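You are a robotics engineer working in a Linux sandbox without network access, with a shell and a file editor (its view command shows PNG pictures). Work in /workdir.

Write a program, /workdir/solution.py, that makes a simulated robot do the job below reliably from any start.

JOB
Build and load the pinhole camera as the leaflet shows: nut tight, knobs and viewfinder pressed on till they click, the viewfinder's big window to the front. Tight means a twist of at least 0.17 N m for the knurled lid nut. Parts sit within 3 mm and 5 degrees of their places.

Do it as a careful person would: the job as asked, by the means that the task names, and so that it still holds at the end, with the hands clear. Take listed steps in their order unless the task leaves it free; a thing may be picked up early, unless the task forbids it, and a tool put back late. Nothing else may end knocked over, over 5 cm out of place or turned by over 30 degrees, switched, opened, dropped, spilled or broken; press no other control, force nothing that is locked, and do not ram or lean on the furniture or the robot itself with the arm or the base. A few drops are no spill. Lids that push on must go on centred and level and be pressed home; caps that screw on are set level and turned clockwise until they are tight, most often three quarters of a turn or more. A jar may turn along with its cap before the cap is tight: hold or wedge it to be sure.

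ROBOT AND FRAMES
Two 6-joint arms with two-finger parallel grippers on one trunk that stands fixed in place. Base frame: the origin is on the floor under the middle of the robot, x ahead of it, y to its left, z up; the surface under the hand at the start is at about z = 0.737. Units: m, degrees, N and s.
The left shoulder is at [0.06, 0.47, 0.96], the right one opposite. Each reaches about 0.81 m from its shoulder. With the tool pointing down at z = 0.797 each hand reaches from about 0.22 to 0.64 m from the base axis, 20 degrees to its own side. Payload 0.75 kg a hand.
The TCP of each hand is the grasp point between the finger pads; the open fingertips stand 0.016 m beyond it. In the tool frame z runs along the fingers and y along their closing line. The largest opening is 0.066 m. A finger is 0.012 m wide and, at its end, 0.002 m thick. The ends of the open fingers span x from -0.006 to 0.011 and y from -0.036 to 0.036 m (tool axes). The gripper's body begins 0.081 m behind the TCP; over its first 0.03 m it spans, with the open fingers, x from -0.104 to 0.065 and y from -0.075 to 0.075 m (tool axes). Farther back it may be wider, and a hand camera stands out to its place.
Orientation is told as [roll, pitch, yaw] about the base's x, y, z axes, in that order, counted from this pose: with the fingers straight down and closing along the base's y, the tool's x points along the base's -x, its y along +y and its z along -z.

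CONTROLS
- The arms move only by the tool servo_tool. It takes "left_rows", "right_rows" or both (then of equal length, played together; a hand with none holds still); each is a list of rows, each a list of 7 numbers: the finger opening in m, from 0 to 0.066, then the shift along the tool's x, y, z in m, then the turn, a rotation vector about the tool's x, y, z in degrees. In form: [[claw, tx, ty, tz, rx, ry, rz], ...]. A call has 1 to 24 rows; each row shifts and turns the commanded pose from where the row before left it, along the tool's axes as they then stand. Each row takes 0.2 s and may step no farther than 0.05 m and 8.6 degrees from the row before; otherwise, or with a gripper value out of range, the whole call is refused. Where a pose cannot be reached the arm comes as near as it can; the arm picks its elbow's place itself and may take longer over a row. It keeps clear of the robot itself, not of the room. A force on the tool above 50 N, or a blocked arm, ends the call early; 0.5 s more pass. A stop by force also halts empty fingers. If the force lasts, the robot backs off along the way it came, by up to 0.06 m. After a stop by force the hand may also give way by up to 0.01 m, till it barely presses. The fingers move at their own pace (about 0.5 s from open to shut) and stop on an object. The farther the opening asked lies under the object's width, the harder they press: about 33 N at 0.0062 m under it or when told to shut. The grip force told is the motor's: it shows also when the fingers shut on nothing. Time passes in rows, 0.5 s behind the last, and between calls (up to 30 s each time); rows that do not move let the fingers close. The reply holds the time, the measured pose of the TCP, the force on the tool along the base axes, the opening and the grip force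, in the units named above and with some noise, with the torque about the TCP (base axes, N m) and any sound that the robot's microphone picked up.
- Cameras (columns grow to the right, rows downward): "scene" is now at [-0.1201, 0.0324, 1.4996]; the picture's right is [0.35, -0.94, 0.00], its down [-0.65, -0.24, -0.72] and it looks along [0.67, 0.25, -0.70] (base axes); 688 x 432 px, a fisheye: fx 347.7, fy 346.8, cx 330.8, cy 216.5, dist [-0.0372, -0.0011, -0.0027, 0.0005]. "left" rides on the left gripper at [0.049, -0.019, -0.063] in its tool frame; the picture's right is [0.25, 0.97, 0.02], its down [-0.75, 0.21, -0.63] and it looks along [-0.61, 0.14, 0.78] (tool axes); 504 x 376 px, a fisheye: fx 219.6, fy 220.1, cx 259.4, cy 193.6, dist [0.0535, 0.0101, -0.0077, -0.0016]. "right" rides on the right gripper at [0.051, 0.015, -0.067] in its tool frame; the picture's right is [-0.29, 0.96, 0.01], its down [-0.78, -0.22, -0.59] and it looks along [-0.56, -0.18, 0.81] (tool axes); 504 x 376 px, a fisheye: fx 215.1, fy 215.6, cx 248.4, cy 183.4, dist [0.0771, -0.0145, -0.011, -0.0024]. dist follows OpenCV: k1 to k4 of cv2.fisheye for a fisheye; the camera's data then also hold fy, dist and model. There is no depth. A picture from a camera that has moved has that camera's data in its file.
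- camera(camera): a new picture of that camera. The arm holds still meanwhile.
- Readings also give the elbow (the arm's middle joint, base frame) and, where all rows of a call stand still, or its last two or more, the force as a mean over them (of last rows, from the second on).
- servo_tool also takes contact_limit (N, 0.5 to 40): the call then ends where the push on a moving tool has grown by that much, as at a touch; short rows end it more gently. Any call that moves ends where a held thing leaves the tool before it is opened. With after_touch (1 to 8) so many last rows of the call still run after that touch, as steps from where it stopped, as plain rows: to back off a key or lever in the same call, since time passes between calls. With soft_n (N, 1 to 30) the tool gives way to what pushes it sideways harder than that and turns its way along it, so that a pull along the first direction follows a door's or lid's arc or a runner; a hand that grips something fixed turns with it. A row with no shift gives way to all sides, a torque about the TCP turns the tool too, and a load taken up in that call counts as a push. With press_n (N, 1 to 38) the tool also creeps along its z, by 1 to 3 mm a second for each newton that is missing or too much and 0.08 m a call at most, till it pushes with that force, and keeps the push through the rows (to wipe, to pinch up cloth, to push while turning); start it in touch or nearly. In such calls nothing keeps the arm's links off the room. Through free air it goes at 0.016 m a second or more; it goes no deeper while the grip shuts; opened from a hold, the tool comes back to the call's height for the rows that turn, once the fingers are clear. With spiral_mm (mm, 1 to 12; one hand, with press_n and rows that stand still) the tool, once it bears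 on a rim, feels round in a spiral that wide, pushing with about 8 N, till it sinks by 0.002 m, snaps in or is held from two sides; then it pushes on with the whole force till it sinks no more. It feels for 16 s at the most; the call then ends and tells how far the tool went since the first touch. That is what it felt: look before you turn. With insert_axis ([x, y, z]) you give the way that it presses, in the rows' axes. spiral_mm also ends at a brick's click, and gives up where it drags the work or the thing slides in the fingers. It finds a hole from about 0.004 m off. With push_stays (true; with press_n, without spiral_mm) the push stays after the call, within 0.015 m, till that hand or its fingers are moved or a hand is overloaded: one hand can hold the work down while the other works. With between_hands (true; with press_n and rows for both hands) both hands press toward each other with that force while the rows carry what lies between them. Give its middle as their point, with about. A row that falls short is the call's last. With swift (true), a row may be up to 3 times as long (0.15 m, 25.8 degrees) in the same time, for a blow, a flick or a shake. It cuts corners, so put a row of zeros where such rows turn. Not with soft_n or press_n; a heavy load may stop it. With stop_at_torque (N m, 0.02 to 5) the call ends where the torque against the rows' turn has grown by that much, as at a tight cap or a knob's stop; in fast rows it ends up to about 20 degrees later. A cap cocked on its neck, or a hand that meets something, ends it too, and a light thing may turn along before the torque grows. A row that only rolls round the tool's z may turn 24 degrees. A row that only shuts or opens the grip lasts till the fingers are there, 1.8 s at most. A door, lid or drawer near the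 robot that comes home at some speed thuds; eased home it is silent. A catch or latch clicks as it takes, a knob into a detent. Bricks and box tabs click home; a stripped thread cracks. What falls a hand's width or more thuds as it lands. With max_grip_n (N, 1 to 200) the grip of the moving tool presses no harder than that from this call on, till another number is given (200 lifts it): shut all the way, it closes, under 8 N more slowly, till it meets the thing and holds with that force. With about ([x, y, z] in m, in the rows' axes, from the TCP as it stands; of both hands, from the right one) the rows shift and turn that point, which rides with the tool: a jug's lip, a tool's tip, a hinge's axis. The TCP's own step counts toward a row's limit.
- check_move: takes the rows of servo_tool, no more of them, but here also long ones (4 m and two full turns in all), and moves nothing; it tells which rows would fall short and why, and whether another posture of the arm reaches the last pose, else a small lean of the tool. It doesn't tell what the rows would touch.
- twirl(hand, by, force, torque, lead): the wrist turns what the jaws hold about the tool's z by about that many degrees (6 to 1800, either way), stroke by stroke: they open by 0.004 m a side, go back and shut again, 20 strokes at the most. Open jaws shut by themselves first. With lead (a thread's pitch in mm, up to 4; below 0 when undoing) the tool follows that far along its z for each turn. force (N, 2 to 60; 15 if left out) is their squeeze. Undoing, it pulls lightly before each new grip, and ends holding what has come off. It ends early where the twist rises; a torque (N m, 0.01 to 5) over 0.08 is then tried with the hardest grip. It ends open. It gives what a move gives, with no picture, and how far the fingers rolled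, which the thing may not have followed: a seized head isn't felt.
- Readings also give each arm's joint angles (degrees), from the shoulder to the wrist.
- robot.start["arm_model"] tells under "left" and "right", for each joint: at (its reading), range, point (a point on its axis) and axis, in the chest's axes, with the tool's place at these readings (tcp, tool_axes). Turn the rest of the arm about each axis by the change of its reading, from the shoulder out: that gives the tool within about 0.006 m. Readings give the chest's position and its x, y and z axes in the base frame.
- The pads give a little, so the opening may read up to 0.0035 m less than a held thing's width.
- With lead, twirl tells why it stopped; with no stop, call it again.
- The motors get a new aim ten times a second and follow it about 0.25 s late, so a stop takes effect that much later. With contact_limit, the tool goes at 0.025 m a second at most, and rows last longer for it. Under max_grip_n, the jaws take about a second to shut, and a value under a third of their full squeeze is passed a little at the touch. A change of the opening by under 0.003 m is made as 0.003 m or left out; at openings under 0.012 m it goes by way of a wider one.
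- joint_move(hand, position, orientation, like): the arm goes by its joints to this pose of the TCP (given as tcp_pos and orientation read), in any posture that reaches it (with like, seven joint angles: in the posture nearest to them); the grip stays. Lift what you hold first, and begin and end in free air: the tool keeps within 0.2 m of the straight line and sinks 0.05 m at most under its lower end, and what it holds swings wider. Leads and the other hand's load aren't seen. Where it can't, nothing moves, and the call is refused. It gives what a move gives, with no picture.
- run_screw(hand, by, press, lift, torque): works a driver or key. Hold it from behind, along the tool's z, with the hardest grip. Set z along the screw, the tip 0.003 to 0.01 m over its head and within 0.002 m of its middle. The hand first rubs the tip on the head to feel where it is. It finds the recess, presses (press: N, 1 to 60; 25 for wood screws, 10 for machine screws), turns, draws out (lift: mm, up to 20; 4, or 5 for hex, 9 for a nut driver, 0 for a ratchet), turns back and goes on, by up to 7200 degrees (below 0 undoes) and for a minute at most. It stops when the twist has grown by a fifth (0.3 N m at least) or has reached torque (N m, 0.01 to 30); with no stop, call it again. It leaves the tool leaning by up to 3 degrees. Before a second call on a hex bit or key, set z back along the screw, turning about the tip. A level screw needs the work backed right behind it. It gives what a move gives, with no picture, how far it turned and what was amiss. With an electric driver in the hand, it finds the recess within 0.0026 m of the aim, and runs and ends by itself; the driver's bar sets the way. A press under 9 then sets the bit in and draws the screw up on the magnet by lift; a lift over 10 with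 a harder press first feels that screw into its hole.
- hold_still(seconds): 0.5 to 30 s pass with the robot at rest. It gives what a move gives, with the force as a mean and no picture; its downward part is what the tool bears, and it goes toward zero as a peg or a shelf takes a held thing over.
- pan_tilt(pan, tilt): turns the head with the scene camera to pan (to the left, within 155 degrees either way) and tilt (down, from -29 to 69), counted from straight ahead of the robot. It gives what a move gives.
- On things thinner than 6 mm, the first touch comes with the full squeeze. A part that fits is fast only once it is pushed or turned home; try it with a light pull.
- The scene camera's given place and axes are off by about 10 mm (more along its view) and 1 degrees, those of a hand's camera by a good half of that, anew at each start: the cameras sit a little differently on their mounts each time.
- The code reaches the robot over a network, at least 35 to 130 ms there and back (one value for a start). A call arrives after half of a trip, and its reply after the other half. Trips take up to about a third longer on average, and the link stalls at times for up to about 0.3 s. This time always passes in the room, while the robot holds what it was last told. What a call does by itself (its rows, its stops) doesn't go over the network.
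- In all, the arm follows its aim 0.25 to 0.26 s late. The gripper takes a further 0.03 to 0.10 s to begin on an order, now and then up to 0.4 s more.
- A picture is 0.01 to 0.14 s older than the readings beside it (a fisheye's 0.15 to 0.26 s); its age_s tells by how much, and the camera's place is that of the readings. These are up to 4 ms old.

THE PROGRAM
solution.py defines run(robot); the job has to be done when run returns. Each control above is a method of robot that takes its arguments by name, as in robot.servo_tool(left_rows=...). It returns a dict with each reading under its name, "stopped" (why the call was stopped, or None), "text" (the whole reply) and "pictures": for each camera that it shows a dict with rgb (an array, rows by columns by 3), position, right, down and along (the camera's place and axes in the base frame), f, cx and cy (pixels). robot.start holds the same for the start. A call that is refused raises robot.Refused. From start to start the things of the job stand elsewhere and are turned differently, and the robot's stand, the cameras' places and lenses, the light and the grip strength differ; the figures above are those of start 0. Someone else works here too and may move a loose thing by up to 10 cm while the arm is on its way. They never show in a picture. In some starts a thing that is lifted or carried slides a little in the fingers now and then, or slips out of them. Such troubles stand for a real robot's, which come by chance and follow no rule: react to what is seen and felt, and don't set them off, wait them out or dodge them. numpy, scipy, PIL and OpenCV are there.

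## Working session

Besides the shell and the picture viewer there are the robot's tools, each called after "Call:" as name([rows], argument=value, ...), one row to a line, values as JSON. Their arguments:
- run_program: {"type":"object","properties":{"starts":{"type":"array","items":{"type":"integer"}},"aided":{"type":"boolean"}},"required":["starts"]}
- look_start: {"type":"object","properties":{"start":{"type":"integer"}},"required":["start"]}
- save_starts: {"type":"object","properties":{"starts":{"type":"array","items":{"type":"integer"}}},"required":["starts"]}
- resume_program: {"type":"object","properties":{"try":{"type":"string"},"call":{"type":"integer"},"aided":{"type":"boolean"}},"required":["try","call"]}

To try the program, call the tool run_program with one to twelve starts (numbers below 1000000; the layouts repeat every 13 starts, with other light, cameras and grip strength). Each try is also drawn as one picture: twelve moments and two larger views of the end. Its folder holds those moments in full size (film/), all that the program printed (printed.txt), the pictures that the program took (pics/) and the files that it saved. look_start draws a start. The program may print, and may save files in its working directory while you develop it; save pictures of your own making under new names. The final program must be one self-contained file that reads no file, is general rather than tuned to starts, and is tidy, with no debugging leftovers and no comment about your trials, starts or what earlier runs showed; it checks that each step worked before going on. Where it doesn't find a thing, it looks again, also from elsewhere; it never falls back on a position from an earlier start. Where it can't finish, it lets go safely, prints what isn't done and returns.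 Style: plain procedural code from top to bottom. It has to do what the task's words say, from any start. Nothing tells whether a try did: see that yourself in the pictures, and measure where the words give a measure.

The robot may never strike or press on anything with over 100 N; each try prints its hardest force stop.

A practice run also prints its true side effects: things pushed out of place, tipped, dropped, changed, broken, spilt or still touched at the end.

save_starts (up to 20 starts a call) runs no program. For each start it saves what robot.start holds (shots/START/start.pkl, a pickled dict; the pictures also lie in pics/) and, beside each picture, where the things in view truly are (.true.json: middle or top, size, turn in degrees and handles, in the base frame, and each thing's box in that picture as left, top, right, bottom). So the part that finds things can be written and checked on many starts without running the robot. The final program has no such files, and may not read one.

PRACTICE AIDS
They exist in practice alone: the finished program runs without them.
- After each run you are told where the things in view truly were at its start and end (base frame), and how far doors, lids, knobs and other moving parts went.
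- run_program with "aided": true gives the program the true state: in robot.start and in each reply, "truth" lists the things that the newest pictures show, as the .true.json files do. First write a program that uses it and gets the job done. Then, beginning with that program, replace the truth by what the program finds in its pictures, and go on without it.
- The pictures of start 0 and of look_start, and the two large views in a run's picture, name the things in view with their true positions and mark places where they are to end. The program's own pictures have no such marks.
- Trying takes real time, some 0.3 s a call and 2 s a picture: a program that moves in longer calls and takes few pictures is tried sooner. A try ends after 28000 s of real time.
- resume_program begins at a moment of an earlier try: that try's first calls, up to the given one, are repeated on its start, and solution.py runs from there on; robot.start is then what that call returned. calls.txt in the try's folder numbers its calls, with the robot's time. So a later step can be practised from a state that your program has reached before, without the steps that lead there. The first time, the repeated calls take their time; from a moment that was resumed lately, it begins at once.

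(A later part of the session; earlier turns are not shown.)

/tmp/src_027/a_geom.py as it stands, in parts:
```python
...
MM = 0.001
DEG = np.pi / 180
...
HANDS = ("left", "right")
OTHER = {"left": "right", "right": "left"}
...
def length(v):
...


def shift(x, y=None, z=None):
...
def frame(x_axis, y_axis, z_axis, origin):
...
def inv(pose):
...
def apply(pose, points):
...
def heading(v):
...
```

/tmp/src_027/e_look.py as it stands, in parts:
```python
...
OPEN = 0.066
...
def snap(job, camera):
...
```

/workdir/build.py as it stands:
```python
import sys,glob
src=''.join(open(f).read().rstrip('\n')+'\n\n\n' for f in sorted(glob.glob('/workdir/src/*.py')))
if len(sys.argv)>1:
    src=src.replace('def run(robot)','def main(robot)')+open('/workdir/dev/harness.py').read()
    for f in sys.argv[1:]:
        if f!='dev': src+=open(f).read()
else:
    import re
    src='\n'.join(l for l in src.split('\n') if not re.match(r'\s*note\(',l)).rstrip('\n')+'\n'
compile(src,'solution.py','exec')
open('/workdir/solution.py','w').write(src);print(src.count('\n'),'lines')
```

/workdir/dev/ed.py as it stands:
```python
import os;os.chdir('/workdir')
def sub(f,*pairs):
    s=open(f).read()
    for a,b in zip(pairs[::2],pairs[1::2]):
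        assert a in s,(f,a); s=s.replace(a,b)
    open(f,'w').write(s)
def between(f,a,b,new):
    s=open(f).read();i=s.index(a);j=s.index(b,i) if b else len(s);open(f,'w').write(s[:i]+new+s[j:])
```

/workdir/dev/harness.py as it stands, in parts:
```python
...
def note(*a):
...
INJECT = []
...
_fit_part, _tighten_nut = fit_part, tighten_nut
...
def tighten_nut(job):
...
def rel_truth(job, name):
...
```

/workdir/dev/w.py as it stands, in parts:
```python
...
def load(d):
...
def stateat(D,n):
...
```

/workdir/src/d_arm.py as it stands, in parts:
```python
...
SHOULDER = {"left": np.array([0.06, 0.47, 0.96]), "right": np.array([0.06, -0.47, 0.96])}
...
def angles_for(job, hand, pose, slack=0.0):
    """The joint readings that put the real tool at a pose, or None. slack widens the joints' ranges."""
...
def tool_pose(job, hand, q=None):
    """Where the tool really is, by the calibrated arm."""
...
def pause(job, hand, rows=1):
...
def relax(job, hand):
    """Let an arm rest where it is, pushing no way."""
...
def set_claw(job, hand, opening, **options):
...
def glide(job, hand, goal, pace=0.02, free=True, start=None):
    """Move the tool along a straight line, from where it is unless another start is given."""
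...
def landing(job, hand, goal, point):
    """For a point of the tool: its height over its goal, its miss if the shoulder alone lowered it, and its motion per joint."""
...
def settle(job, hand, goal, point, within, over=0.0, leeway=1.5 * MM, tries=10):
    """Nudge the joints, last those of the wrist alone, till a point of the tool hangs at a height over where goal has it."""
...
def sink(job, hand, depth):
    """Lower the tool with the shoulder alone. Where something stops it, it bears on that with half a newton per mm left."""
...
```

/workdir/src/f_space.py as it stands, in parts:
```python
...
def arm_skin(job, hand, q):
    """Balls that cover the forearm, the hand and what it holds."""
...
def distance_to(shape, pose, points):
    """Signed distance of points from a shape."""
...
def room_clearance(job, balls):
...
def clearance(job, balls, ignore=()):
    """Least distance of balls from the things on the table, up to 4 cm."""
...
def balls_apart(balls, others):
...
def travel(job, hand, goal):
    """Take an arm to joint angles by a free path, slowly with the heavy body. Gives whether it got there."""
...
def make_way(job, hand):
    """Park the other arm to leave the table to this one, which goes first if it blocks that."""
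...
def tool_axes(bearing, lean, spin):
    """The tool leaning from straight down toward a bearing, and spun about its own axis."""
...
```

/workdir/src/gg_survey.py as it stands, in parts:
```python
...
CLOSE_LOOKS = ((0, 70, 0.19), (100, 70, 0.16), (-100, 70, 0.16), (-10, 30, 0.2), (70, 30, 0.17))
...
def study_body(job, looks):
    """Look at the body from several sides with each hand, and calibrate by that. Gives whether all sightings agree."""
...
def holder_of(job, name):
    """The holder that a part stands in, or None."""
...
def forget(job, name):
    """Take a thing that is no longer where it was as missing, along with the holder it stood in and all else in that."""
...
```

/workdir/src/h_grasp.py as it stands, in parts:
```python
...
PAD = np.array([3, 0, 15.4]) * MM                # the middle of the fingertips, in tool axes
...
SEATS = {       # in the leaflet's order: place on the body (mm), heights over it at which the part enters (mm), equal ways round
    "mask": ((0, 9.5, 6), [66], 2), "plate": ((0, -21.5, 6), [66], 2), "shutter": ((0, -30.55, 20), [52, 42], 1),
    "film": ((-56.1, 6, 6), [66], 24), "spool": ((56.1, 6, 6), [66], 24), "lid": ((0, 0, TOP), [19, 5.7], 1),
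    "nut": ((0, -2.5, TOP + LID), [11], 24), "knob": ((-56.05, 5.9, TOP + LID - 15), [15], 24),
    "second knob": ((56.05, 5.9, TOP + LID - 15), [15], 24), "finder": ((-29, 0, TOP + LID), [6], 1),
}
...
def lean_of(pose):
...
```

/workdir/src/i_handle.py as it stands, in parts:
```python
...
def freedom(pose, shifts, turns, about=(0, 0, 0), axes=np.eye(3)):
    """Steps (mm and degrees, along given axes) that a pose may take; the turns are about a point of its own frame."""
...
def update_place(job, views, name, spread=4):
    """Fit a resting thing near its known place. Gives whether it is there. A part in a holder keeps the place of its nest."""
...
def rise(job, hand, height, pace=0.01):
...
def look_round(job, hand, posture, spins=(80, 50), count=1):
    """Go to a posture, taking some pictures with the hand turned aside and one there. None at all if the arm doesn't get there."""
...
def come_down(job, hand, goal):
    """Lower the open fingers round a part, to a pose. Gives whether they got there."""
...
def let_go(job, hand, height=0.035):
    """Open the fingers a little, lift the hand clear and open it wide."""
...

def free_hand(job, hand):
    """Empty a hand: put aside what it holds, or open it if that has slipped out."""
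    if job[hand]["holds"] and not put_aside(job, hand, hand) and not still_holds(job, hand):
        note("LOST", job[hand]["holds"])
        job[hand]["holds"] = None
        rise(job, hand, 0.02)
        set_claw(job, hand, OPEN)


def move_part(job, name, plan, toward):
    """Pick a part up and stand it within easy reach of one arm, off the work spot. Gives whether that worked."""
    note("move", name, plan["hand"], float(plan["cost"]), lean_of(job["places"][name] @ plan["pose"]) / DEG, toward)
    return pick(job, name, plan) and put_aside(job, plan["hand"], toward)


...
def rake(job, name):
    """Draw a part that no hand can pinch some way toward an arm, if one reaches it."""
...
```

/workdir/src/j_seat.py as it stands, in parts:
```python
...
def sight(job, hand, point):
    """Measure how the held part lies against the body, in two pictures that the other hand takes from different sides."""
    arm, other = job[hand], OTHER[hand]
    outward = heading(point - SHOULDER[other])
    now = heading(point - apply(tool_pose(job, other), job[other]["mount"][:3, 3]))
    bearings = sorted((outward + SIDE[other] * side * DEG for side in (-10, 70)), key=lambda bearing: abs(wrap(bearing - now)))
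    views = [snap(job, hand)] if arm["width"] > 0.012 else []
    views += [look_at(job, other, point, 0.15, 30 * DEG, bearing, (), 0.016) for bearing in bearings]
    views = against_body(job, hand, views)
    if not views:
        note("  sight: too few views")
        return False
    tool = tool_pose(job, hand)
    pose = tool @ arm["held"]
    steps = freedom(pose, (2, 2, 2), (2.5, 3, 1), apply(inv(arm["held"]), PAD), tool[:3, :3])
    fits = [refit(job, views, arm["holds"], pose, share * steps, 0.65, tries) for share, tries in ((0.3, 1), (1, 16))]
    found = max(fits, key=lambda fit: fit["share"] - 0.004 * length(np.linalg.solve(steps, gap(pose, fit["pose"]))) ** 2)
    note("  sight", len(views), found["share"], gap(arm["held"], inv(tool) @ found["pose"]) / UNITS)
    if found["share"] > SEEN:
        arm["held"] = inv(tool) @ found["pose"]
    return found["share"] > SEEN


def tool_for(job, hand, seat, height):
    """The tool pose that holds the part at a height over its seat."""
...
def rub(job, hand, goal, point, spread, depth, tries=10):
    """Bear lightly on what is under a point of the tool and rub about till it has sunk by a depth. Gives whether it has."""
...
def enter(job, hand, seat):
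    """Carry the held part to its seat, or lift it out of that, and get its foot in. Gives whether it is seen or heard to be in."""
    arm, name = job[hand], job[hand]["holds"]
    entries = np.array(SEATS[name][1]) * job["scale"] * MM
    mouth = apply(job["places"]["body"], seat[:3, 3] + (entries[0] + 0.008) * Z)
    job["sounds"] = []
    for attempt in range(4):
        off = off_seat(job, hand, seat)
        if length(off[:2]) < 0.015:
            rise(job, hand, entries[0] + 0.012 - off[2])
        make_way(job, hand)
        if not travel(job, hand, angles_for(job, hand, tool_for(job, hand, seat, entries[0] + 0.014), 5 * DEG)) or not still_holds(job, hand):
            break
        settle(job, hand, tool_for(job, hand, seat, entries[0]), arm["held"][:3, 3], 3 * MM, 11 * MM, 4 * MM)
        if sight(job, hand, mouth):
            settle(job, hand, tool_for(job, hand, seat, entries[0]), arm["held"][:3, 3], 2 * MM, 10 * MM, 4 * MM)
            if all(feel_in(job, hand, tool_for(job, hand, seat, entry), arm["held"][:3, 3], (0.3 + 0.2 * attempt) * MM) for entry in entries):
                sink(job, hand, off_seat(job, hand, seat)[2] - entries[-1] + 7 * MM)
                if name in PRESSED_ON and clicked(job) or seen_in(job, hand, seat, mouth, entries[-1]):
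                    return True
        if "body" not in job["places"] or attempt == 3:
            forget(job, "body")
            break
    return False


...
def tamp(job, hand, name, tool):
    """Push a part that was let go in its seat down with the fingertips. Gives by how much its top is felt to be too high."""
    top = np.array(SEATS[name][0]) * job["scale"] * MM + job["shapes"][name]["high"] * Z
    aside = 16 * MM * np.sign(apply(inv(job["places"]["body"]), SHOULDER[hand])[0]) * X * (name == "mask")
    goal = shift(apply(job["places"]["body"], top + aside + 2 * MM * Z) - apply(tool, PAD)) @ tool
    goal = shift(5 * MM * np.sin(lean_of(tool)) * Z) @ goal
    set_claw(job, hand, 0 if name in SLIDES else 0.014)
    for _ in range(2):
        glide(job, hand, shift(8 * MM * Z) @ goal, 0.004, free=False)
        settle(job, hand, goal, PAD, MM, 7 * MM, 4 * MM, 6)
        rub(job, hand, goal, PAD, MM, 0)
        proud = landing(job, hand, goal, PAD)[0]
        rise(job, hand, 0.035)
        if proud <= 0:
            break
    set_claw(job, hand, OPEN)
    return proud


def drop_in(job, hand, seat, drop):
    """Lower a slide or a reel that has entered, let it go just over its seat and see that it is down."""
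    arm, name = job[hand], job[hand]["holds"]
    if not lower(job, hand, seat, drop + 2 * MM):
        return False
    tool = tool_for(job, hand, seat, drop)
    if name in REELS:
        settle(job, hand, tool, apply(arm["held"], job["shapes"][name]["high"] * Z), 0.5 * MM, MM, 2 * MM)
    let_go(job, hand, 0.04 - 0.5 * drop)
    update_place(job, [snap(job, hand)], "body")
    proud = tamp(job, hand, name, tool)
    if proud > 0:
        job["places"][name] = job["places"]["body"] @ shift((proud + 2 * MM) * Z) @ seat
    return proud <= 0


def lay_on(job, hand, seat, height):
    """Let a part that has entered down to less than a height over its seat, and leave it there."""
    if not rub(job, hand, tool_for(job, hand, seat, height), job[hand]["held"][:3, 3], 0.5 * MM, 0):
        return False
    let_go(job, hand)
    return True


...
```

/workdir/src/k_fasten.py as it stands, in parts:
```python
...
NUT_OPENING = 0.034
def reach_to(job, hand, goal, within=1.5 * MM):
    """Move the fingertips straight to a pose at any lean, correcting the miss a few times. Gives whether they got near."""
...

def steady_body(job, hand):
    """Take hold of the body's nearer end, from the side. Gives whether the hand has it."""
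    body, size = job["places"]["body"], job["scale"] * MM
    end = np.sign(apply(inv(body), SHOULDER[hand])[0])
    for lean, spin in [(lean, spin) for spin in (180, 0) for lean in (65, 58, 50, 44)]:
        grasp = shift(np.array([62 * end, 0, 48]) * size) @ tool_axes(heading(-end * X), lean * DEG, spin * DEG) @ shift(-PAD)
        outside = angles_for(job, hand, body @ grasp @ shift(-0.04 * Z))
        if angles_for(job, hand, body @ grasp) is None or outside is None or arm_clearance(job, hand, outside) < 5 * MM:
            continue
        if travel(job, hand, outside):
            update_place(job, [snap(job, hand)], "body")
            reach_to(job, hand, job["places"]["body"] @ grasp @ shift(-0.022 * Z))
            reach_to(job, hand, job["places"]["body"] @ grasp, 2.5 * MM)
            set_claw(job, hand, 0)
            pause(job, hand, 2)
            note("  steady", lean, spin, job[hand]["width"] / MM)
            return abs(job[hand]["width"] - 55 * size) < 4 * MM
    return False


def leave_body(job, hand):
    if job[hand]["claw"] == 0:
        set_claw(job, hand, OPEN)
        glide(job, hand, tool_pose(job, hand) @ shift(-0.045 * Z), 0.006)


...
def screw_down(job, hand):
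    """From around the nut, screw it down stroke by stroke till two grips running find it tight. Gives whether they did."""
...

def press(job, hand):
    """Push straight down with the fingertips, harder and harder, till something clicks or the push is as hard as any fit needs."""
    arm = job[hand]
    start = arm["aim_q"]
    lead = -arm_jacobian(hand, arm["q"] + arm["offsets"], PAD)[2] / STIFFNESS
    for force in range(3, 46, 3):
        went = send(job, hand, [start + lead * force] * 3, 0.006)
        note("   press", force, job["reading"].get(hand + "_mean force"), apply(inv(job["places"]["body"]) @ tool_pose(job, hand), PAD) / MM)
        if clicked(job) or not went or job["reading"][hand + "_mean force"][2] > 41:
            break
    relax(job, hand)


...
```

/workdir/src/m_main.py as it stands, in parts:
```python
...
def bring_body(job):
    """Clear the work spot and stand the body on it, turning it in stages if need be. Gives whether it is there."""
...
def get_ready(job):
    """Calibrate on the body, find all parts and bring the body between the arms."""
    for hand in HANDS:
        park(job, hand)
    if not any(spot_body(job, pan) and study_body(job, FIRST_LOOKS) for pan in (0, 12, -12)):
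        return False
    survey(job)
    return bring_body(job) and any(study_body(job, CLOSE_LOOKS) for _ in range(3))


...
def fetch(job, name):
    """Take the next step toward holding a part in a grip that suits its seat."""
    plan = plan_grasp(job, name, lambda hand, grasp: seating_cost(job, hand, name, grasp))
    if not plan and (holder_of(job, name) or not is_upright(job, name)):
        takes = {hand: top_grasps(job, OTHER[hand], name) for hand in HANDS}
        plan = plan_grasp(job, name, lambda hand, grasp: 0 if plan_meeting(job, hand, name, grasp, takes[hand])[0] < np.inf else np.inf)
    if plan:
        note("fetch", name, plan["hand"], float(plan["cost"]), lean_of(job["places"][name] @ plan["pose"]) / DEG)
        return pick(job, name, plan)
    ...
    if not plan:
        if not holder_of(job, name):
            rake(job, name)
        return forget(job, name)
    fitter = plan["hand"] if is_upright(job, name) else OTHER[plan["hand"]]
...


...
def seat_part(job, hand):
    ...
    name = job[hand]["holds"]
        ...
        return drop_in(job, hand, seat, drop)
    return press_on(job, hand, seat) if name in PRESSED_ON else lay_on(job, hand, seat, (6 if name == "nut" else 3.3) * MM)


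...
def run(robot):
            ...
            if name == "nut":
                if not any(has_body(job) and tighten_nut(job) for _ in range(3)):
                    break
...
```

```bash
cd /workdir && cat src/h_grasp.py | head -60; cat dev/harness.py
```

```text
# ---------------------------------------------------------------- choosing how to hold a part

PAD = np.array([3, 0, 15.4]) * MM                # the middle of the fingertips, in tool axes
ALL_ROUND = [(np.cos(a), np.sin(a), 0) for a in np.arange(0, 180, 15) * DEG]
GRIPS = {       # pinched point (mm), closing lines, width (mm), how far the tips reach past it (mm; below 0: by touch), drawback
    "body": [((0, -2.5, 80), ALL_ROUND, 6, 6, 0)] + [((x, 0, 64), [Y], 56, 6, 1.5) for x in (-32, 32)],
    "film": [((0, 0, 59), ALL_ROUND, 25, 6, 0), ((0, 0, 25), ALL_ROUND, 23.5, 6, 1)],
    "spool": [((0, 0, 61), ALL_ROUND, 25, 6, 0), ((0, 0, 25), ALL_ROUND, 13, 6, 1)],
    "mask": [((x, 0, 61), [Y], 3, 4.5, 0.03 * abs(x)) for x in (-28, -14, 0, 14, 28)]
    + [grip for x in (-31.7, 31.7) for grip in (((x, 0, 25), [Y], 3, 4.5, 2), ((x, 0, 25), [X], 6.6, -2, 3))],
    "plate": [((0, 0, 59), [Y], 1.6, 6, 0), ((0, 0, 25), [X], 30, -2.5, 3)] + [((x, 0, 25), [Y], 1.6, 5, 2) for x in (-10, 10)],
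    "shutter": [((0, 0, 63), [Y], 4, 4.5, 0), ((0, 0, 62), [X], 26, 5, 0.5), ((0, 0, 32), [X], 26, -1, 2)]
    + [(point, [Y], 4, 4.5, 2) for point in ((-8, 0, 28), (8, 0, 28), (0, 0, 5))],
    "lid": [((x, 0, 5), [Y], 56, 3, 0.01 * abs(x)) for x in (-60, -28, 28, 60)] + [((-29, 0, 11.5), ALL_ROUND, 6.6, 2, 2)]
    + [((0, y, 4), [Z], 8, 5, 2) for y in (-20, 20)],
    "nut": [((0, 0, 6), ALL_ROUND, 22, 3, 0), ((0, 0, 5.5), [Z], 11, 1, 2)],
    "knob": [((0, 0, 23), ALL_ROUND, 22, 4, 0), ((0, 0, 7), ALL_ROUND, 6.4, 4, 0.2)],
    "finder": [((0, 0, 13), [X], 18, 5, 0), ((0, 0, 13), [Y], 26, 5, 0.1), ((0, 0, 10.5), [Z], 21, 3, 1), ((0, 0, 4), [X], 18, 1, 2)],
}
GRIPS["second knob"] = GRIPS["knob"]
SEATS = {       # in the leaflet's order: place on the body (mm), heights over it at which the part enters (mm), equal ways round
    "mask": ((0, 9.5, 6), [66], 2), "plate": ((0, -21.5, 6), [66], 2), "shutter": ((0, -30.55, 20), [52, 42], 1),
    "film": ((-56.1, 6, 6), [66], 24), "spool": ((56.1, 6, 6), [66], 24), "lid": ((0, 0, TOP), [19, 5.7], 1),
    "nut": ((0, -2.5, TOP + LID), [11], 24), "knob": ((-56.05, 5.9, TOP + LID - 15), [15], 24),
    "second knob": ((56.05, 5.9, TOP + LID - 15), [15], 24), "finder": ((-29, 0, TOP + LID), [6], 1),
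}
INSIDE = ("mask", "plate", "film", "spool")
DROPPED_IN = (*INSIDE, "shutter")               # these slide the last of their way by their own weight
PRESSED_ON = ("knob", "second knob", "finder")
MOST_LEAN = 52 * DEG


def lean_of(pose):
    return angle_between(pose[:3, 2], -Z)


def all_grasps(job, name):
    """Every way to pinch a part: the tool's pose in the part's frame, the width pinched, and a drawback."""
    grasps = []
    for point, closings, width, past, drawback in GRIPS[name]:
        for closing in np.vstack([closings, np.negative(closings)]):
            first = Y if abs(closing[2]) > 0.5 else -Z
            start = frame(np.cross(closing, first), closing, first, np.array(point) * job["scale"] * MM)
            for askew in (0,) if len(closings) > 1 else (0, -5, 5, -10, 10):
                for angle in np.arange(0, 360, 7.5):
                    pose = start @ turn(Y * angle * DEG) @ turn(X * askew * DEG)
                    pose = pose @ shift(past * MM * Z - PAD + 6 * MM * pose[2, 0] * X * (name == "lid"))   # flat: use the lower corner
                    grasps.append({"pose": pose, "pinch": start[:3, 3], "closing": closing, "width": width * job["scale"] * MM,
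                                   "drawback": drawback + 0.12 * abs(askew), "by_touch": past < 0})
    return grasps


def posture_cost(job, hand, pose, rise, slack=0.0):
    """How awkward it is for an arm to work at a pose and up to a height over it (inf if it cannot)."""
    cost = 0.0
    for height in (0, rise):
        q = angles_for(job, hand, shift(height * Z) @ pose, slack)
        if q is None:
            return np.inf
        to_limit = np.minimum(q - LOWEST, HIGHEST - q) / (np.array([10, 10, 20, 30, 25, 20]) * DEG)

# ================= dev harness
import pickle, time, traceback, copy
np.set_printoptions(suppress=True, linewidth=200, precision=2)
NAMES = {'pinhole camera body': 'body', 'film roll': 'film', 'empty spool': 'spool', 'frame mask': 'mask', 'pinhole plate': 'plate',
         'shutter slide': 'shutter', 'camera lid': 'lid', 'knurled lid nut': 'nut', 'winding knob': 'knob', 'viewfinder': 'finder',
         'slide holder': 'slide holder', 'knob holder': 'knob holder', 'camera leaflet': 'leaflet'}
DEV = {'n': 0, 'views': [], 'calls': [], 'truth': {}, 'notes': [], 'tag': None, 'states': {}}

class Spy:
    def __init__(s, robot):
        s.r = robot; s.start = robot.start; s.Refused = robot.Refused; s.see(robot.start)
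    def see(s, r):
        DEV['last_truth'] = r.get('truth')
        for t in r.get('truth') or []:
            n = NAMES.get(t['name'], t['name'])
            if n == 'knob':
                d = {k: length(np.array(DEV['truth'][k]['centre']) - t['centre']) if k in DEV['truth'] else 0.02 for k in ('knob', 'second knob')}
                n = min(d, key=d.get)
            DEV['truth'][n] = t
    def __getattr__(s, name):
        def call(**kw):
            drop = False
            if name == 'servo_tool' and DEV.get('armed'):
                key = [k for k in kw if 'rows' in k][0]; rows = kw[key]; cum = np.cumsum([length(np.array(x[1:4])) for x in rows])
                if rows[0][0] == 0 and cum[-1] > 0.1:
                    k = min(15, int(np.searchsorted(cum, RNG.uniform(0.02, 0.17))))
                    kw = {key: rows[:k + 1] + [[min(0.066, DEV['armed'][1] + 0.014)] + [0] * 6] * 4 + [[0] * 7] * 4}; drop = True
            r = getattr(s.r, name)(**kw); DEV['n'] += 1; s.see(r)
            if drop:
                note('INJECTED', DEV['armed'][0], k); r = dict(r, stopped='injected'); DEV['dropped'].append(DEV.pop('armed')[0])
            DEV['calls'].append((DEV['n'], name, kw, {k: v for k, v in r.items() if k != 'pictures'}))
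            odd = {k: v for k, v in r.items() if k not in s.start and 'mean force' not in k and 'joints allow' not in k and k not in ('truth', 'taken', 'stops so far')}
            if odd: note('  REPLY', name, str(odd)[:400])
            return r
        return call

def note(*a):
    DEV['notes'].append('%d %s' % (DEV['n'], ' '.join(('%.3g' % x if isinstance(x, float) else str(x)) for x in a)))
    with open('notes.txt', 'a') as f: f.write(DEV['notes'][-1] + '\n')
    if a[0] == '  closed' and INJECT:
        DEV['armed'] = (a[1], a[3] * MM) if a[1] not in DEV['dropped'] and a[1] == DEV.get('part', 'body') and a[1] in INJECT else None
    if a[0] == 'survey' and DEV['dropped'] and DEV['last_truth'] is not None:
        n = DEV['dropped'][-1]; note('  lies', [(k, t['centre'], t['tilt']) for k, t in DEV['truth'].items() if k.endswith(n.split()[-1])])
    DEV['surveys'] = 0 if a[0] == 'FITTED' else DEV.get('surveys', 0) + (a[0] == 'survey')
    DEV['tries'] = 0 if a[0] == 'FITTED' else DEV.get('tries', 0) + (a[0] in ('fetch', 'seat', 'move', 'bring body'))
    if a[0] != 'cpu' and (DEV['surveys'] > MOST_SURVEYS or DEV['tries'] > MOST_TRIES): raise StopRun()

RNG = np.random.default_rng()
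INJECT = []
DEV['dropped'] = []
_fit_part, _tighten_nut = fit_part, tighten_nut
def fit_part(job, name):
    DEV.update(part=name, surveys=0, tries=0)
    try:
        return _fit_part(job, name)
    except StopRun:
        if not INJECT or name == 'lid': raise
        DEV.update(surveys=0, tries=0); note('SKIPPED', name)
        for h in HANDS: free_hand(job, h)
        return True
def tighten_nut(job):
    return bool(INJECT) or _tighten_nut(job)
MOST_SURVEYS = 3
MOST_TRIES = 11
class StopRun(Exception): pass
def light(job):
    return copy.deepcopy({k: v for k, v in job.items() if k not in ('robot', 'shapes', 'reading', 'views', 'overview', 'sightings')})

_make_view = make_view
def make_view(job, camera, picture):
    v = _make_view(job, camera, picture); v['n'] = DEV['n']
    st = light(job); st['sightings'] = list(job['sightings'])
    DEV['views'].append({'n': DEV['n'], 'camera': camera, 'tag': DEV['tag'], 'picture': {k: x for k, x in picture.items() if k != 'rgb'}, 'job': st, 'truth': DEV['last_truth']})
    return v

def true_pose(job, name, t=None):
    t = t or DEV['truth'][name]
    return shift(t['centre']) @ turn(Z * t['yaw'] * DEG) @ turn(X * (np.pi if t['tilt'] > 150 else 0)) @ shift(-job['shapes'][name]['middle'])

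def rel_truth(job, name):
    if not DEV['last_truth']: return ''
    b = DEV['truth']['body']
    B = shift(b['centre']) @ turn(Z * b['yaw'] * DEG) @ shift(np.array([0, 4, -45.5]) * MM * job['scale'])
    want = np.array(SEATS[name][0]) * MM * job['scale'] + job['shapes'][name]['middle']
    ts = [t for t in DEV['last_truth'] if NAMES.get(t['name']) == name.replace('second ', '')]
    if not ts: return 'unseen'
    t = min(ts, key=lambda t: length(apply(inv(B), t['centre']) - want))
    return 'TRUE off %s yaw %d tilt %d' % ((apply(inv(B), t['centre']) - want) / MM, (t['yaw'] - b['yaw'] + 180) % 360 - 180, t['tilt'])

def against_truth(job):
    out = []
    for n, P in job['places'].items():
        ts = [t for k, t in DEV['truth'].items() if k.replace('second ', '') == n.replace('second ', '') and n != 'leaflet']
        if not ts: continue
        c = apply(P, job['shapes'][n]['middle']); t = min(ts, key=lambda t: length(c - t['centre']))
        yaw = 0 if n in ROUND else wrap(heading(P[:, 0]) - t['yaw'] * DEG) / DEG
        if n in ('mask', 'plate') or n in NESTS: yaw = (yaw + 90) % 180 - 90
        if length(c - t['centre']) > .012 or abs(yaw) > 6: out.append('WRONG %s %d mm %d deg' % (n, length(c - t['centre']) / MM, yaw))
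    return out

def run(robot):
    t0 = time.process_time()
    try:
        main(Spy(robot))
    except StopRun:
        pass
    except Exception:
        note('CRASH', ' | '.join(l.strip() for l in traceback.format_exc().split('\n') if '^^' not in l)[-700:])
    note('cpu', time.process_time() - t0)
    pickle.dump(DEV, open('dev.pkl', 'wb'))
```

```bash
cd /workdir && cat > /tmp/e.py <<'EOF'
exec(open('/workdir/dev/ed.py').read())
between('src/k_fasten.py','def steady_body','def leave_body','''def steadying_plans(job):
    """Ways for one hand to hold the body's nearer end from the side while the other turns the nut, with most room to turn first.

    Each names the holding hand, its grip, and the other's pose round the nut, both in the body's frame."""
    body, size = job["places"]["body"], job["scale"] * MM
    stud = shift(np.array(SEATS["nut"][0]) * size + 6 * MM * Z)
    on_stud = [stud @ tool_axes(0, 0, spin * DEG) @ shift(-PAD) for spin in range(0, 360, 15)]
    plans = []
    for helper, spin, lean in [(hand, spin, lean) for hand in HANDS for spin in (180, 0) for lean in (65, 58, 72, 50)]:
        end, turner = np.sign(apply(inv(body), SHOULDER[helper])[0]), OTHER[helper]
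        grasp = shift(np.array([62 * end, 0, 48]) * size) @ tool_axes(heading(-end * X), lean * DEG, spin * DEG) @ shift(-PAD)
        outside, inside = (angles_for(job, helper, body @ grasp @ shift(-back * Z)) for back in (0.04, 0))
        if outside is None or inside is None:
            continue
        skin = arm_skin(job, helper, outside)
        if min(room_clearance(job, skin), clearance(job, skin)) > 5 * MM:
            postures = [angles_for(job, turner, body @ pose) for pose in on_stud]
            rooms = np.array([-1 if q is None else balls_apart(arm_skin(job, turner, q), arm_skin(job, helper, inside)) for q in postures])
            plans.append({"helper": helper, "grasp": grasp, "on_stud": on_stud[rooms.argmax()], "free": np.mean(rooms > 0.012)})
    plans.sort(key=lambda plan: -min(plan["free"], 0.85))
    return [plan for plan in plans if plan["free"] >= 0.7 * plans[0]["free"]]


def steady_body(job, hand, grasp):
    """Take hold of the body's end. Gives whether the hand has it."""
    if not travel(job, hand, angles_for(job, hand, job["places"]["body"] @ grasp @ shift(-0.04 * Z))):
        return False
    update_place(job, [snap(job, hand)], "body")
    reach_to(job, hand, job["places"]["body"] @ grasp @ shift(-0.022 * Z))
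    reach_to(job, hand, job["places"]["body"] @ grasp, 2.5 * MM)
    set_claw(job, hand, 0)
    pause(job, hand, 2)
    note("  steady", hand, lean_of(grasp) / DEG, job[hand]["width"] / MM)
    return abs(job[hand]["width"] - 55 * MM * job["scale"]) < 4 * MM


''')
between('src/k_fasten.py','def tighten_nut','def press(job','''def tighten_nut(job, attempt):
    """Hold the body with one hand and screw the nut down with the other, each attempt in another way. Gives whether it is tight."""
    plans = steadying_plans(job)
    if not plans:
        forget(job, "body")
        return False
    plan = plans[attempt % len(plans)]
    hand = OTHER[plan["helper"]]
    make_way(job, hand)
    views = look_round(job, hand, angles_for(job, hand, shift(0.03 * Z) @ job["places"]["body"] @ plan["on_stud"]))
    if not views or not update_place(job, views, "body"):
        forget(job, "body")
        return False
    tight = False
    if steady_body(job, plan["helper"], plan["grasp"]) and update_place(job, [snap(job, hand)], "body"):
        set_claw(job, hand, NUT_OPENING)
        tight = come_down(job, hand, job["places"]["body"] @ plan["on_stud"]) and screw_down(job, hand)
        rise(job, hand, 0.03)
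        set_claw(job, hand, OPEN)
    leave_body(job, plan["helper"])
    note("TIGHT", tight, rel_truth(job, "nut"))
    return tight


''')
sub('dev/harness.py','''def tighten_nut(job):
    return bool(INJECT) or _tighten_nut(job)''','''def tighten_nut(job, attempt):
    return bool(INJECT) or _tighten_nut(job, attempt)''')
sub('src/m_main.py','tighten_nut(job) for _ in range(3)','tighten_nut(job, attempt) for attempt in range(4)',
'return bring_body(job) and any(study_body(job, CLOSE_LOOKS) for _ in range(3))','return any(bring_body(job) and study_body(job, CLOSE_LOOKS) for _ in range(3)) and bring_body(job)',
'lay_on(job, hand, seat, (6 if name == "nut" else 3.3) * MM)','lay_on(job, hand, seat)',
'''        free_hand(job, hand)
    for hand in HANDS * 2:''','''        free_hand(job, hand)
        lay_down(job, hand)
    for hand in HANDS * 2:''')
between('src/j_seat.py','def lay_on','UNITS = ','''def lay_on(job, hand, seat):
    """Let the lid, once it has entered, down onto the rim, or the nut onto its thread, and leave it there."""
    height, tries = (6.5 * MM, 3) if job[hand]["holds"] == "nut" else (3.3 * MM, 10)
    if rub(job, hand, tool_for(job, hand, seat, height), job[hand]["held"][:3, 3], 0.5 * MM, 0, tries) or job[hand]["holds"] == "nut":
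        let_go(job, hand)
    return not job[hand]["holds"]


''')
sub('src/j_seat.py','''        if length(off[:2]) < 0.015:
            rise(job, hand, entries[0] + 0.012 - off[2])
''','''        if length(off[:2]) < 0.015 and not rise(job, hand, entries[0] + 0.012 - off[2]) and name == "nut":
            return relax(job, hand)                     # its thread has caught already
''',
'''    steps = freedom(pose, (2, 2, 2), (2.5, 3, 1), apply(inv(arm["held"]), PAD), tool[:3, :3])
    fits''','''    spin = 0.15 if arm["holds"] == "finder" else 1      # the pads square this small part better than a picture shows it
    steps = freedom(pose, (2, 2, 2), (2.5, 3, spin), apply(inv(arm["held"]), PAD), tool[:3, :3])
    fits''',
'top + aside + 2 * MM * Z) - apply(tool, PAD)) @ tool','top + aside + 3.5 * MM * Z) - apply(tool, PAD)) @ tool',
'''    for _ in range(2):
        glide(job, hand, shift(8 * MM * Z) @ goal, 0.004, free=False)
        settle(job, hand, goal, PAD, MM, 7 * MM, 4 * MM, 6)
        rub(job, hand, goal, PAD, MM, 0)
        proud = landing(job, hand, goal, PAD)[0]
''','''    for leeway in (0, MM):
        glide(job, hand, shift(7 * MM * Z) @ goal, 0.004, free=False)
        settle(job, hand, goal, PAD, MM, 6 * MM, 4 * MM, 6)
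        rub(job, hand, goal, PAD, MM, -leeway, 6)
        proud = landing(job, hand, goal, PAD)[0] - leeway
''',
'shift((proud + 2 * MM) * Z) @ seat','shift((proud + 4.5 * MM) * Z) @ seat')
sub('src/i_handle.py','''def move_part(job''','''def lay_down(job, hand):
    """As a last resort, lower what a hand holds straight down till it rests on something, and let it go."""
    if job[hand]["holds"]:
        for _ in range(40):
            if not glide(job, hand, shift(-0.012 * Z) @ tool_pose(job, hand), 0.004):
                break
        relax(job, hand)
        let_go(job, hand)


def move_part(job''')
EOF
python3 /tmp/e.py; grep -n "def holder_of" -A14 src/*.py; grep -n "def forget" -A12 src/*.py; ./n 028_42 | grep -n -i -B2 -A30 "seat spool" | cut -c1-150 | tail -50
```

```text
src/gg_survey.py:179:def holder_of(job, name):
src/gg_survey.py-180-    """The holder that a part stands in, or None."""
src/gg_survey.py-181-    for holder, (names, _) in NESTS.items():
src/gg_survey.py-182-        if name in names and name in job["places"] and holder in job["places"]:
src/gg_survey.py-183-            if distance_to(job["shapes"][holder], job["places"][holder], job["places"][name][None, :3, 3])[0] < 0:
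src/gg_survey.py-184-                return holder
src/gg_survey.py-185-    return None
src/gg_survey.py-186-
src/gg_survey.py-187-
src/gg_survey.py-188-def forget(job, name):
src/gg_survey.py-189-    """Take a thing that is no longer where it was as missing, along with the holder it stood in and all else in that."""
src/gg_survey.py-190-    holder = name if name in NESTS else holder_of(job, name)
src/gg_survey.py-191-    note("  forget", name, holder)
src/gg_survey.py-192-    for other in [name, holder] + [other for other in job["places"] if holder and holder_of(job, other) == holder]:
src/gg_survey.py-193-        job["places"].pop(other, None)
src/gg_survey.py:188:def forget(job, name):
src/gg_survey.py-189-    """Take a thing that is no longer where it was as missing, along with the holder it stood in and all else in that."""
src/gg_survey.py-190-    holder = name if name in NESTS else holder_of(job, name)
src/gg_survey.py-191-    note("  forget", name, holder)
src/gg_survey.py-192-    for other in [name, holder] + [other for other in job["places"] if holder and holder_of(job, other) == holder]:
src/gg_survey.py-193-        job["places"].pop(other, None)
src/gg_survey.py-194-
src/gg_survey.py-195-
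src/gg_survey.py-196-def identify(job, spot, size, axis):
src/gg_survey.py-197-    """Look closely at a spot and place the missing thing that lies there. Gives its name or None, and the views taken.
src/gg_survey.py-198-
src/gg_survey.py-199-    Unless it is surely seen standing on the table, a look from another side is added: it may have fallen and lean on something."""
src/gg_survey.py-200-    names, spread = missing(job), 0.02 + 0.3 * size
149-408 down -0.778 [0.5 -0.4]
150-410 closed spool 22.4 25.1 [-0.9 -1.1 -0.6]
151:411 seat spool right True 0.015
152-420 sight 3 0.815 [0.6 -1.5 -0.8 0.9 0.7 -0.1]
153-425 hover 4.97 [0.2 0.2 0 0 -0.1 0]
154-426 rub -4.03 [0.6 0.5 -0.1] -1.61
155-433 sight 3 0.721 [0 0.3 -0.6 -0.2 0.1 0]
156-433 entered [1.6 -1.4 60.9 -1.6 -0.5 0.2] 66.2
157-436 lower 49.7 [0 0.3 51 -0.1 -0.1 -0.1] -2.46
158-437 lower 38.8 [0.4 -0.3 40.2 -0.1 -0.2 0.1] -2.55
159-438 lower 27.9 [0.7 -0.2 29.1 -0.1 -0.2 -0.1] -2.57
160-439 lower 17 [0.7 0.1 17.5 -0.1 -0.3 0] -2.63
161-446 place body 0.806 585 [-0.3 -0.4 -0.5] [-0.1 0.6 -0.2]
162-452 rub 0.431 [0.3 -0.4 0.5] -2.71
163-453 rub 1.01 [-0.6 -2.3 0.4] -3.4
164-454 rub 0.245 [0.7 -0.1 -1.2] -3.06
165-455 rub 0.344 [0.8 -0.1 1.3] -2.69
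166-456 rub 0.327 [0.8 -0.1 0.9] -2.8
167-457 rub 0.461 [1.4 0.7 -0.8] -3.1
168-458 rub 1.2 [-1.4 -2 -1.8] -4.16
169-459 rub 0.103 [-0.8 0.3 3] -4.09
170-460 rub 0.701 [0.8 0.8 1.9] -3.28
171-461 rub 0.859 [-2.3 -2 3.9] -4.22
172-462 rub 1.47 [2.3 -2.8 -0.6] -3.58
173-468 rub 0.125 [0.6 -0.1 -0.1] -2.87
174-469 rub 0.26 [-0.1 0.3 0] -4.16
175-470 rub 0.219 [0.8 1.3 1] -3.22
176-471 rub 0.449 [0 0.2 -0.6] -3.67
177-472 rub 0.53 [0 -0.9 0.1] -3.93
178-473 rub 0.17 [-0.1 -0.5 1.9] -4.72
179-474 rub 0.39 [0.8 -0.4 1.4] -2.87
180-475 rub 0.686 [0.8 -2.1 1.2] -3.87
181-476 rub 1.06 [2.5 -2.3 0.9] -3.6
```

```bash
cd /workdir && cat > /tmp/e.py <<'EOF'
exec(open('/workdir/dev/ed.py').read())
sub('src/j_seat.py','''        rub(job, hand, goal, PAD, MM, -leeway, 6)
''','''        sink(job, hand, landing(job, hand, goal, PAD)[0] + 4 * MM)
        if landing(job, hand, goal, PAD)[0] > leeway:
            rub(job, hand, goal, PAD, MM, -leeway, 6)
''')
sub('src/m_main.py','''        if not holder_of(job, name):
            rake(job, name)
''','''        if not holder_of(job, name) and distance_to(job["shapes"]["body"], job["places"]["body"], job["places"][name][None, :3, 3])[0] > 0:
            rake(job, name)
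''')
EOF
python3 /tmp/e.py; python3 build.py dev; python3 dev/lint.py; cat dev/w.py | head -60; cat dev/nut.py | head -30
```

```text
2660 lines
unused {'run', 'true_pose'} | long lines 8 | lines 2660
import sys,glob,pickle,time,json,os;sys.path.insert(0,'/workdir/dev')
for f in sorted(glob.glob('/workdir/src/*.py')): exec(compile(open(f).read(),f,'exec'))
_mv=make_view
exec(open('/workdir/dev/harness.py').read())
make_view=_mv
def note(*a): print(' '.join(('%.3g' % x if isinstance(x, float) else str(x)) for x in a))
from tile import tile
_s=open('/workdir/dev/v.py').read()
exec(_s[_s.index('def draw'):_s.index('def tpose')]+_s[_s.index('def refine'):]);F6=np.diag([.02]*3+[.1]*3)
def load(d):
    if not os.path.isdir(d): d=sorted(glob.glob('/workdir/runs/'+d.replace('_','_start')))[-1]
    D=pickle.load(open(d+'/dev.pkl','rb'));D['dir']=d
    for c in('left','right','scene'):
        fs=sorted(glob.glob(d+'/pics/*_%s.png'%c),key=lambda f:int(os.path.basename(f).split('_')[0]))
        js=[json.load(open(f[:-3]+'json')) if os.path.exists(f[:-3]+'json') else None for f in fs];k=0
        for r in D['views']:
            if r['camera']==c:
                m=[i for i,j in enumerate(js) if j and all(j.get(x)==(list(r['picture'][x]) if x!='age_s' else r['picture'].get(x)) for x in('position','along','age_s'))]
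                r['file']=fs[m[-1]] if m else fs[min(k+(r['n']>0),len(fs)-1)];k+=r['n']>0
    return D
def jobat(D,rec,final=False):
    job=copy.deepcopy(rec['job'])
    if final:
        last=D['views'][-1]['job']
        for h in HANDS:
            for k in('offsets','mount','fingers_seen'):job[h][k]=last[h][k]
        for k in('table','scale'):job[k]=last[k]
    job.setdefault('leaflet',(.8,0,0,.42));job.setdefault('dice',np.random.default_rng(0));job.setdefault('fitted',[]);job.setdefault('sounds',[])
    set_scale(job,job['scale']);return job
def getview(D,rec,final=False):
    if isinstance(rec,int): rec=[r for r in D['views'] if r['n']>=rec][0]
    job=jobat(D,rec,final)
    rgb=np.ascontiguousarray(cv2.imread(rec['file'])[...,::-1])
    v=make_view(job,rec['camera'],{**rec['picture'],'rgb':rgb});v.update(n=rec['n'],tag=rec['tag'],truth=rec['truth'])
    return job,v
def pic(v,gam=.6,label=None,flip=True):
    im=(255*(v['rgb'][...,::-1]/255.)**gam).astype(np.uint8)
    if flip and v['camera']!='scene':im=im[::-1,::-1]
    im=im.copy();cv2.putText(im,label or '%s %s'%(v['n'],v['tag']),(3,14),0,.5,(0,255,0),1);return im
def virt(v,target,half,n=300,gam=.6,label=None,asp=1):
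    p=v['pose'][:3,3];a=unit(np.array(target)-p);r=unit(np.cross(a,Z));d=np.cross(a,r)
    u,w=np.meshgrid(np.linspace(-half,half,n),np.linspace(-half*asp,half*asp,int(n*asp)))
    uv=project(v,np.array(target)+u[...,None]*r+w[...,None]*d).astype(np.float32)
    im=cv2.remap(np.ascontiguousarray(v['image'][...,::-1]),uv[...,0],uv[...,1],cv2.INTER_CUBIC)
    im=(255*np.clip(im*.85,0,1)**gam).astype(np.uint8)
    if label:cv2.putText(im,label,(3,14),0,.45,(0,120,0),1)
    return im
if os.path.exists('/tmp/a.png'):os.remove('/tmp/a.png')
RUNS=['012_1']+['013_%d'%k for k in(0,2,3,4,5,6,7,8,9,10,11,12)];RUNS[0],RUNS[1]=RUNS[1],RUNS[0]
def truthat(D,n,name):
    best=None
    for k,_,_,r in D['calls']:
        for t in r.get('truth') or []:
            if NAMES.get(t['name'])==name and (best is None or abs(k-n)<best[0]):best=(abs(k-n),t)
def offset(D):
    job=jobat(D,D['views'][-1]);return apply(job['places']['body'],np.array([0,-4,45.5])*MM*job['scale'])-D['truth']['body']['centre']
def stateat(D,n):
    job=jobat(D,[v for v in D['views'] if v['n']<=n][-1])
    r=[c for c in D['calls'] if c[0]<=n and 'left_joint angles' in c[3]][-1][3]; take_reading(job,r); return job
exec(open('/workdir/dev/w.py').read())
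run,a,b=sys.argv[1],int(sys.argv[2]),int(sys.argv[3])
D=load(run);job=jobat(D,D['views'][-1]);rows=[]
for k,nm,kw,r in D['calls']:
    if a<=k<=b:
        T={NAMES.get(t['name']):t for t in r.get('truth') or []};take_reading(job,r);tool=tool_pose(job,'right')
        n=T.get('nut');B=T['body']
        rows.append([k,job['right']['q'][5]/DEG,n['yaw'],n['tilt'],(n['centre'][2]-B['centre'][2])/MM-40*job['scale'],100*-tool[:3,2]@r['right_ft_torque'],*r['right_force'],r['right_grasp_force'],arms_apart(job,'right',job['right']['q'])/MM,*(apply(inv(tool),np.array(n['centre']))/MM)])
for name,c in zip('call q6 yaw tilt z tq fx fy fz grip apart nx ny nz'.split(),np.array(rows).T): print('%-5s'%name,' '.join('%d'%round(x) for x in c))
```

```bash
cd /workdir && cat > /tmp/t.py <<'EOF'
exec(open('/workdir/dev/w.py').read())
for d in sorted(glob.glob('/workdir/runs/028_*')):
    D=pickle.load(open(d+'/dev.pkl','rb'))
    n=[int(l.split()[0]) for l in D['notes'] if 'FITTED nut' in l]
    if not n: continue
    job=stateat(D,n[0]);t=time.time()
    P=steadying_plans(job)
    print(d[-2:],job['places']['body'][:3,3]/MM,round(time.time()-t,1),[(p['helper'][0],round(lean_of(p['grasp'])/DEG),round(p['free'],2),round(angles_for(job,OTHER[p['helper']],job['places']['body']@p['on_stud'])[5]/DEG)) for p in P])
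EOF
python3 /tmp/t.py | sed 's/np.float64//g'
```

```text
39 [332.9   -4.98 737.8 ] 0.1 [('r', 65, (0.96), -167), ('r', 58, (0.96), -167), ('r', 50, (0.88), -152), ('r', 72, (0.96), 163), ('r', 65, (0.83), -167), ('r', 58, (0.75), -167)]
40 [328.65   4.31 739.84] 0.1 [('r', 65, (0.92), -160), ('r', 58, (0.92), -160), ('r', 72, (0.92), 155), ('r', 65, (0.79), -160), ('l', 50, (0.67), 163)]
41 [326.64   6.81 746.67] 0.1 [('r', 65, (0.96), -162), ('r', 58, (0.96), -162), ('r', 72, (0.96), 168), ('r', 65, (0.83), 168), ('r', 58, (0.75), 168), ('r', 50, (0.71), -162)]
43 [323.78   3.4  744.12] 0.1 [('l', 58, (0.92), -8), ('r', 65, (0.96), -150), ('r', 58, (0.96), -150), ('r', 72, (0.96), 164), ('r', 65, (0.83), -165), ('r', 58, (0.75), -165), ('l', 58, (0.71), 157)]
44 [318.4   -7.11 744.91] 0.1 [('r', 72, (0.92), 160), ('r', 65, (0.75), -155)]
45 [324.04   8.79 743.2 ] 0.1 [('r', 65, (0.92), -160), ('r', 58, (0.92), -145), ('r', 72, (0.92), 155), ('r', 65, (0.79), -160), ('r', 58, (0.71), -160)]
46 [330.06   0.61 745.02] 0.1 [('r', 65, (0.96), -166), ('r', 58, (0.96), -151), ('r', 72, (0.96), 164), ('r', 65, (0.83), -166), ('r', 58, (0.75), -166), ('l', 58, (0.71), 155)]
47 [324.52   7.03 731.87] 0.1 [('r', 65, (0.79), -157), ('r', 50, (0.67), -142)]
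48 [327.82  -2.75 748.6 ] 0.1 [('r', 58, (0.92), -144), ('r', 72, (0.92), 156), ('r', 65, (0.75), -159)]
50 [264.03  -3.9  741.67] 0.1 [('r', 65, (0.92), -154), ('r', 58, (0.92), -139), ('r', 72, (0.92), 161), ('r', 65, (0.79), -154)]
```

```bash
cd /workdir && cat > /tmp/e.py <<'EOF'
exec(open('/workdir/dev/ed.py').read())
between('src/k_fasten.py','def steadying_plans','def steady_body','''def steadying_plans(job):
    """Ways for one hand to hold the body's nearer end from the side while the other turns the nut, with most room to turn first.

    Each names the holding hand, its grip, and the other's pose round the nut, both in the body's frame."""
    body, size = job["places"]["body"], job["scale"] * MM
    stud = shift(np.array(SEATS["nut"][0]) * size + 6 * MM * Z)
    on_stud = [stud @ tool_axes(0, 0, spin * DEG) @ shift(-PAD) for spin in range(0, 360, 15)]
    plans = []
    for helper, spin, lean in [(hand, spin, lean) for hand in HANDS for spin in (180, 0) for lean in (65, 58, 72, 50, 44)]:
        end, turner = np.sign(apply(inv(body), SHOULDER[helper])[0]), OTHER[helper]
        grasp = shift(np.array([62 * end, 0, 48]) * size) @ tool_axes(heading(-end * X), lean * DEG, spin * DEG) @ shift(-PAD)
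        outside, inside = (angles_for(job, helper, body @ grasp @ shift(-back * Z)) for back in (0.04, 0))
        if outside is None or inside is None:
            continue
        coming, holding = arm_skin(job, helper, outside), arm_skin(job, helper, inside)
        rolls = [(balls_apart(arm_skin(job, turner, q), holding), abs(q[5]), pose)
                 for pose in on_stud for q in [angles_for(job, turner, body @ pose)] if q is not None]
        if rolls and min(room_clearance(job, coming), clearance(job, coming)) > 5 * MM:
            _, _, pose = max(rolls, key=lambda option: min(option[0], 0.03) - 0.005 * option[1])
            plans.append({"helper": helper, "grasp": grasp, "on_stud": pose, "free": sum(room > 0.012 for room, _, _ in rolls)})
    plans.sort(key=lambda plan: -min(plan["free"], 20))
    return [plan for plan in plans if plan["free"] >= 0.6 * plans[0]["free"]]


''')
EOF
python3 /tmp/e.py; python3 /tmp/t.py | sed 's/np.float64//g;s/np.int64//g'; python3 build.py dev; python3 dev/lint.py
```

```text
39 [332.9   -4.98 737.8 ] 0.1 [('r', 65, 23, -2), ('r', 58, 23, -2), ('r', 50, 21, 28), ('r', 65, 20, 28), ('r', 72, 23, 13), ('r', 58, 18, 118), ('l', 50, 16, 3)]
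40 [328.65   4.31 739.84] 0.2 [('r', 65, 22, 5), ('r', 58, 22, 20), ('r', 72, 22, 20), ('r', 65, 19, 35), ('l', 50, 16, -2)]
41 [326.64   6.81 746.67] 0.2 [('r', 65, 23, 3), ('r', 58, 23, 3), ('r', 65, 20, 33), ('r', 72, 23, 18), ('r', 58, 18, 123), ('r', 50, 17, 33)]
43 [323.78   3.4  744.12] 0.2 [('l', 58, 22, 7), ('r', 65, 23, 0), ('r', 58, 23, 0), ('r', 65, 20, 29), ('r', 72, 23, 15), ('r', 58, 18, 119), ('l', 58, 17, 97), ('r', 50, 14, 29)]
44 [318.4   -7.11 744.91] 0.1 [('r', 72, 22, 40), ('r', 65, 18, -50), ('r', 58, 14, -5)]
45 [324.04   8.79 743.2 ] 0.2 [('r', 65, 22, 5), ('r', 58, 22, 5), ('r', 72, 22, 20), ('r', 65, 19, 35), ('r', 58, 17, -145)]
46 [330.06   0.61 745.02] 0.2 [('r', 65, 23, -1), ('r', 58, 23, -1), ('r', 65, 20, 29), ('r', 72, 23, 14), ('r', 58, 18, 119), ('l', 58, 17, 95), ('l', 50, 16, 5), ('r', 50, 15, 29)]
47 [324.52   7.03 731.87] 0.2 [('r', 65, 19, 38), ('r', 50, 16, 38)]
48 [327.82  -2.75 748.6 ] 0.2 [('r', 58, 22, 6), ('r', 72, 22, 36), ('r', 65, 18, 36)]
50 [264.03  -3.9  741.67] 0.2 [('r', 65, 22, -19), ('r', 58, 22, -34), ('r', 72, 22, 26), ('r', 65, 19, 40)]
2661 lines
unused {'true_pose', 'run'} | long lines 8 | lines 2661
```

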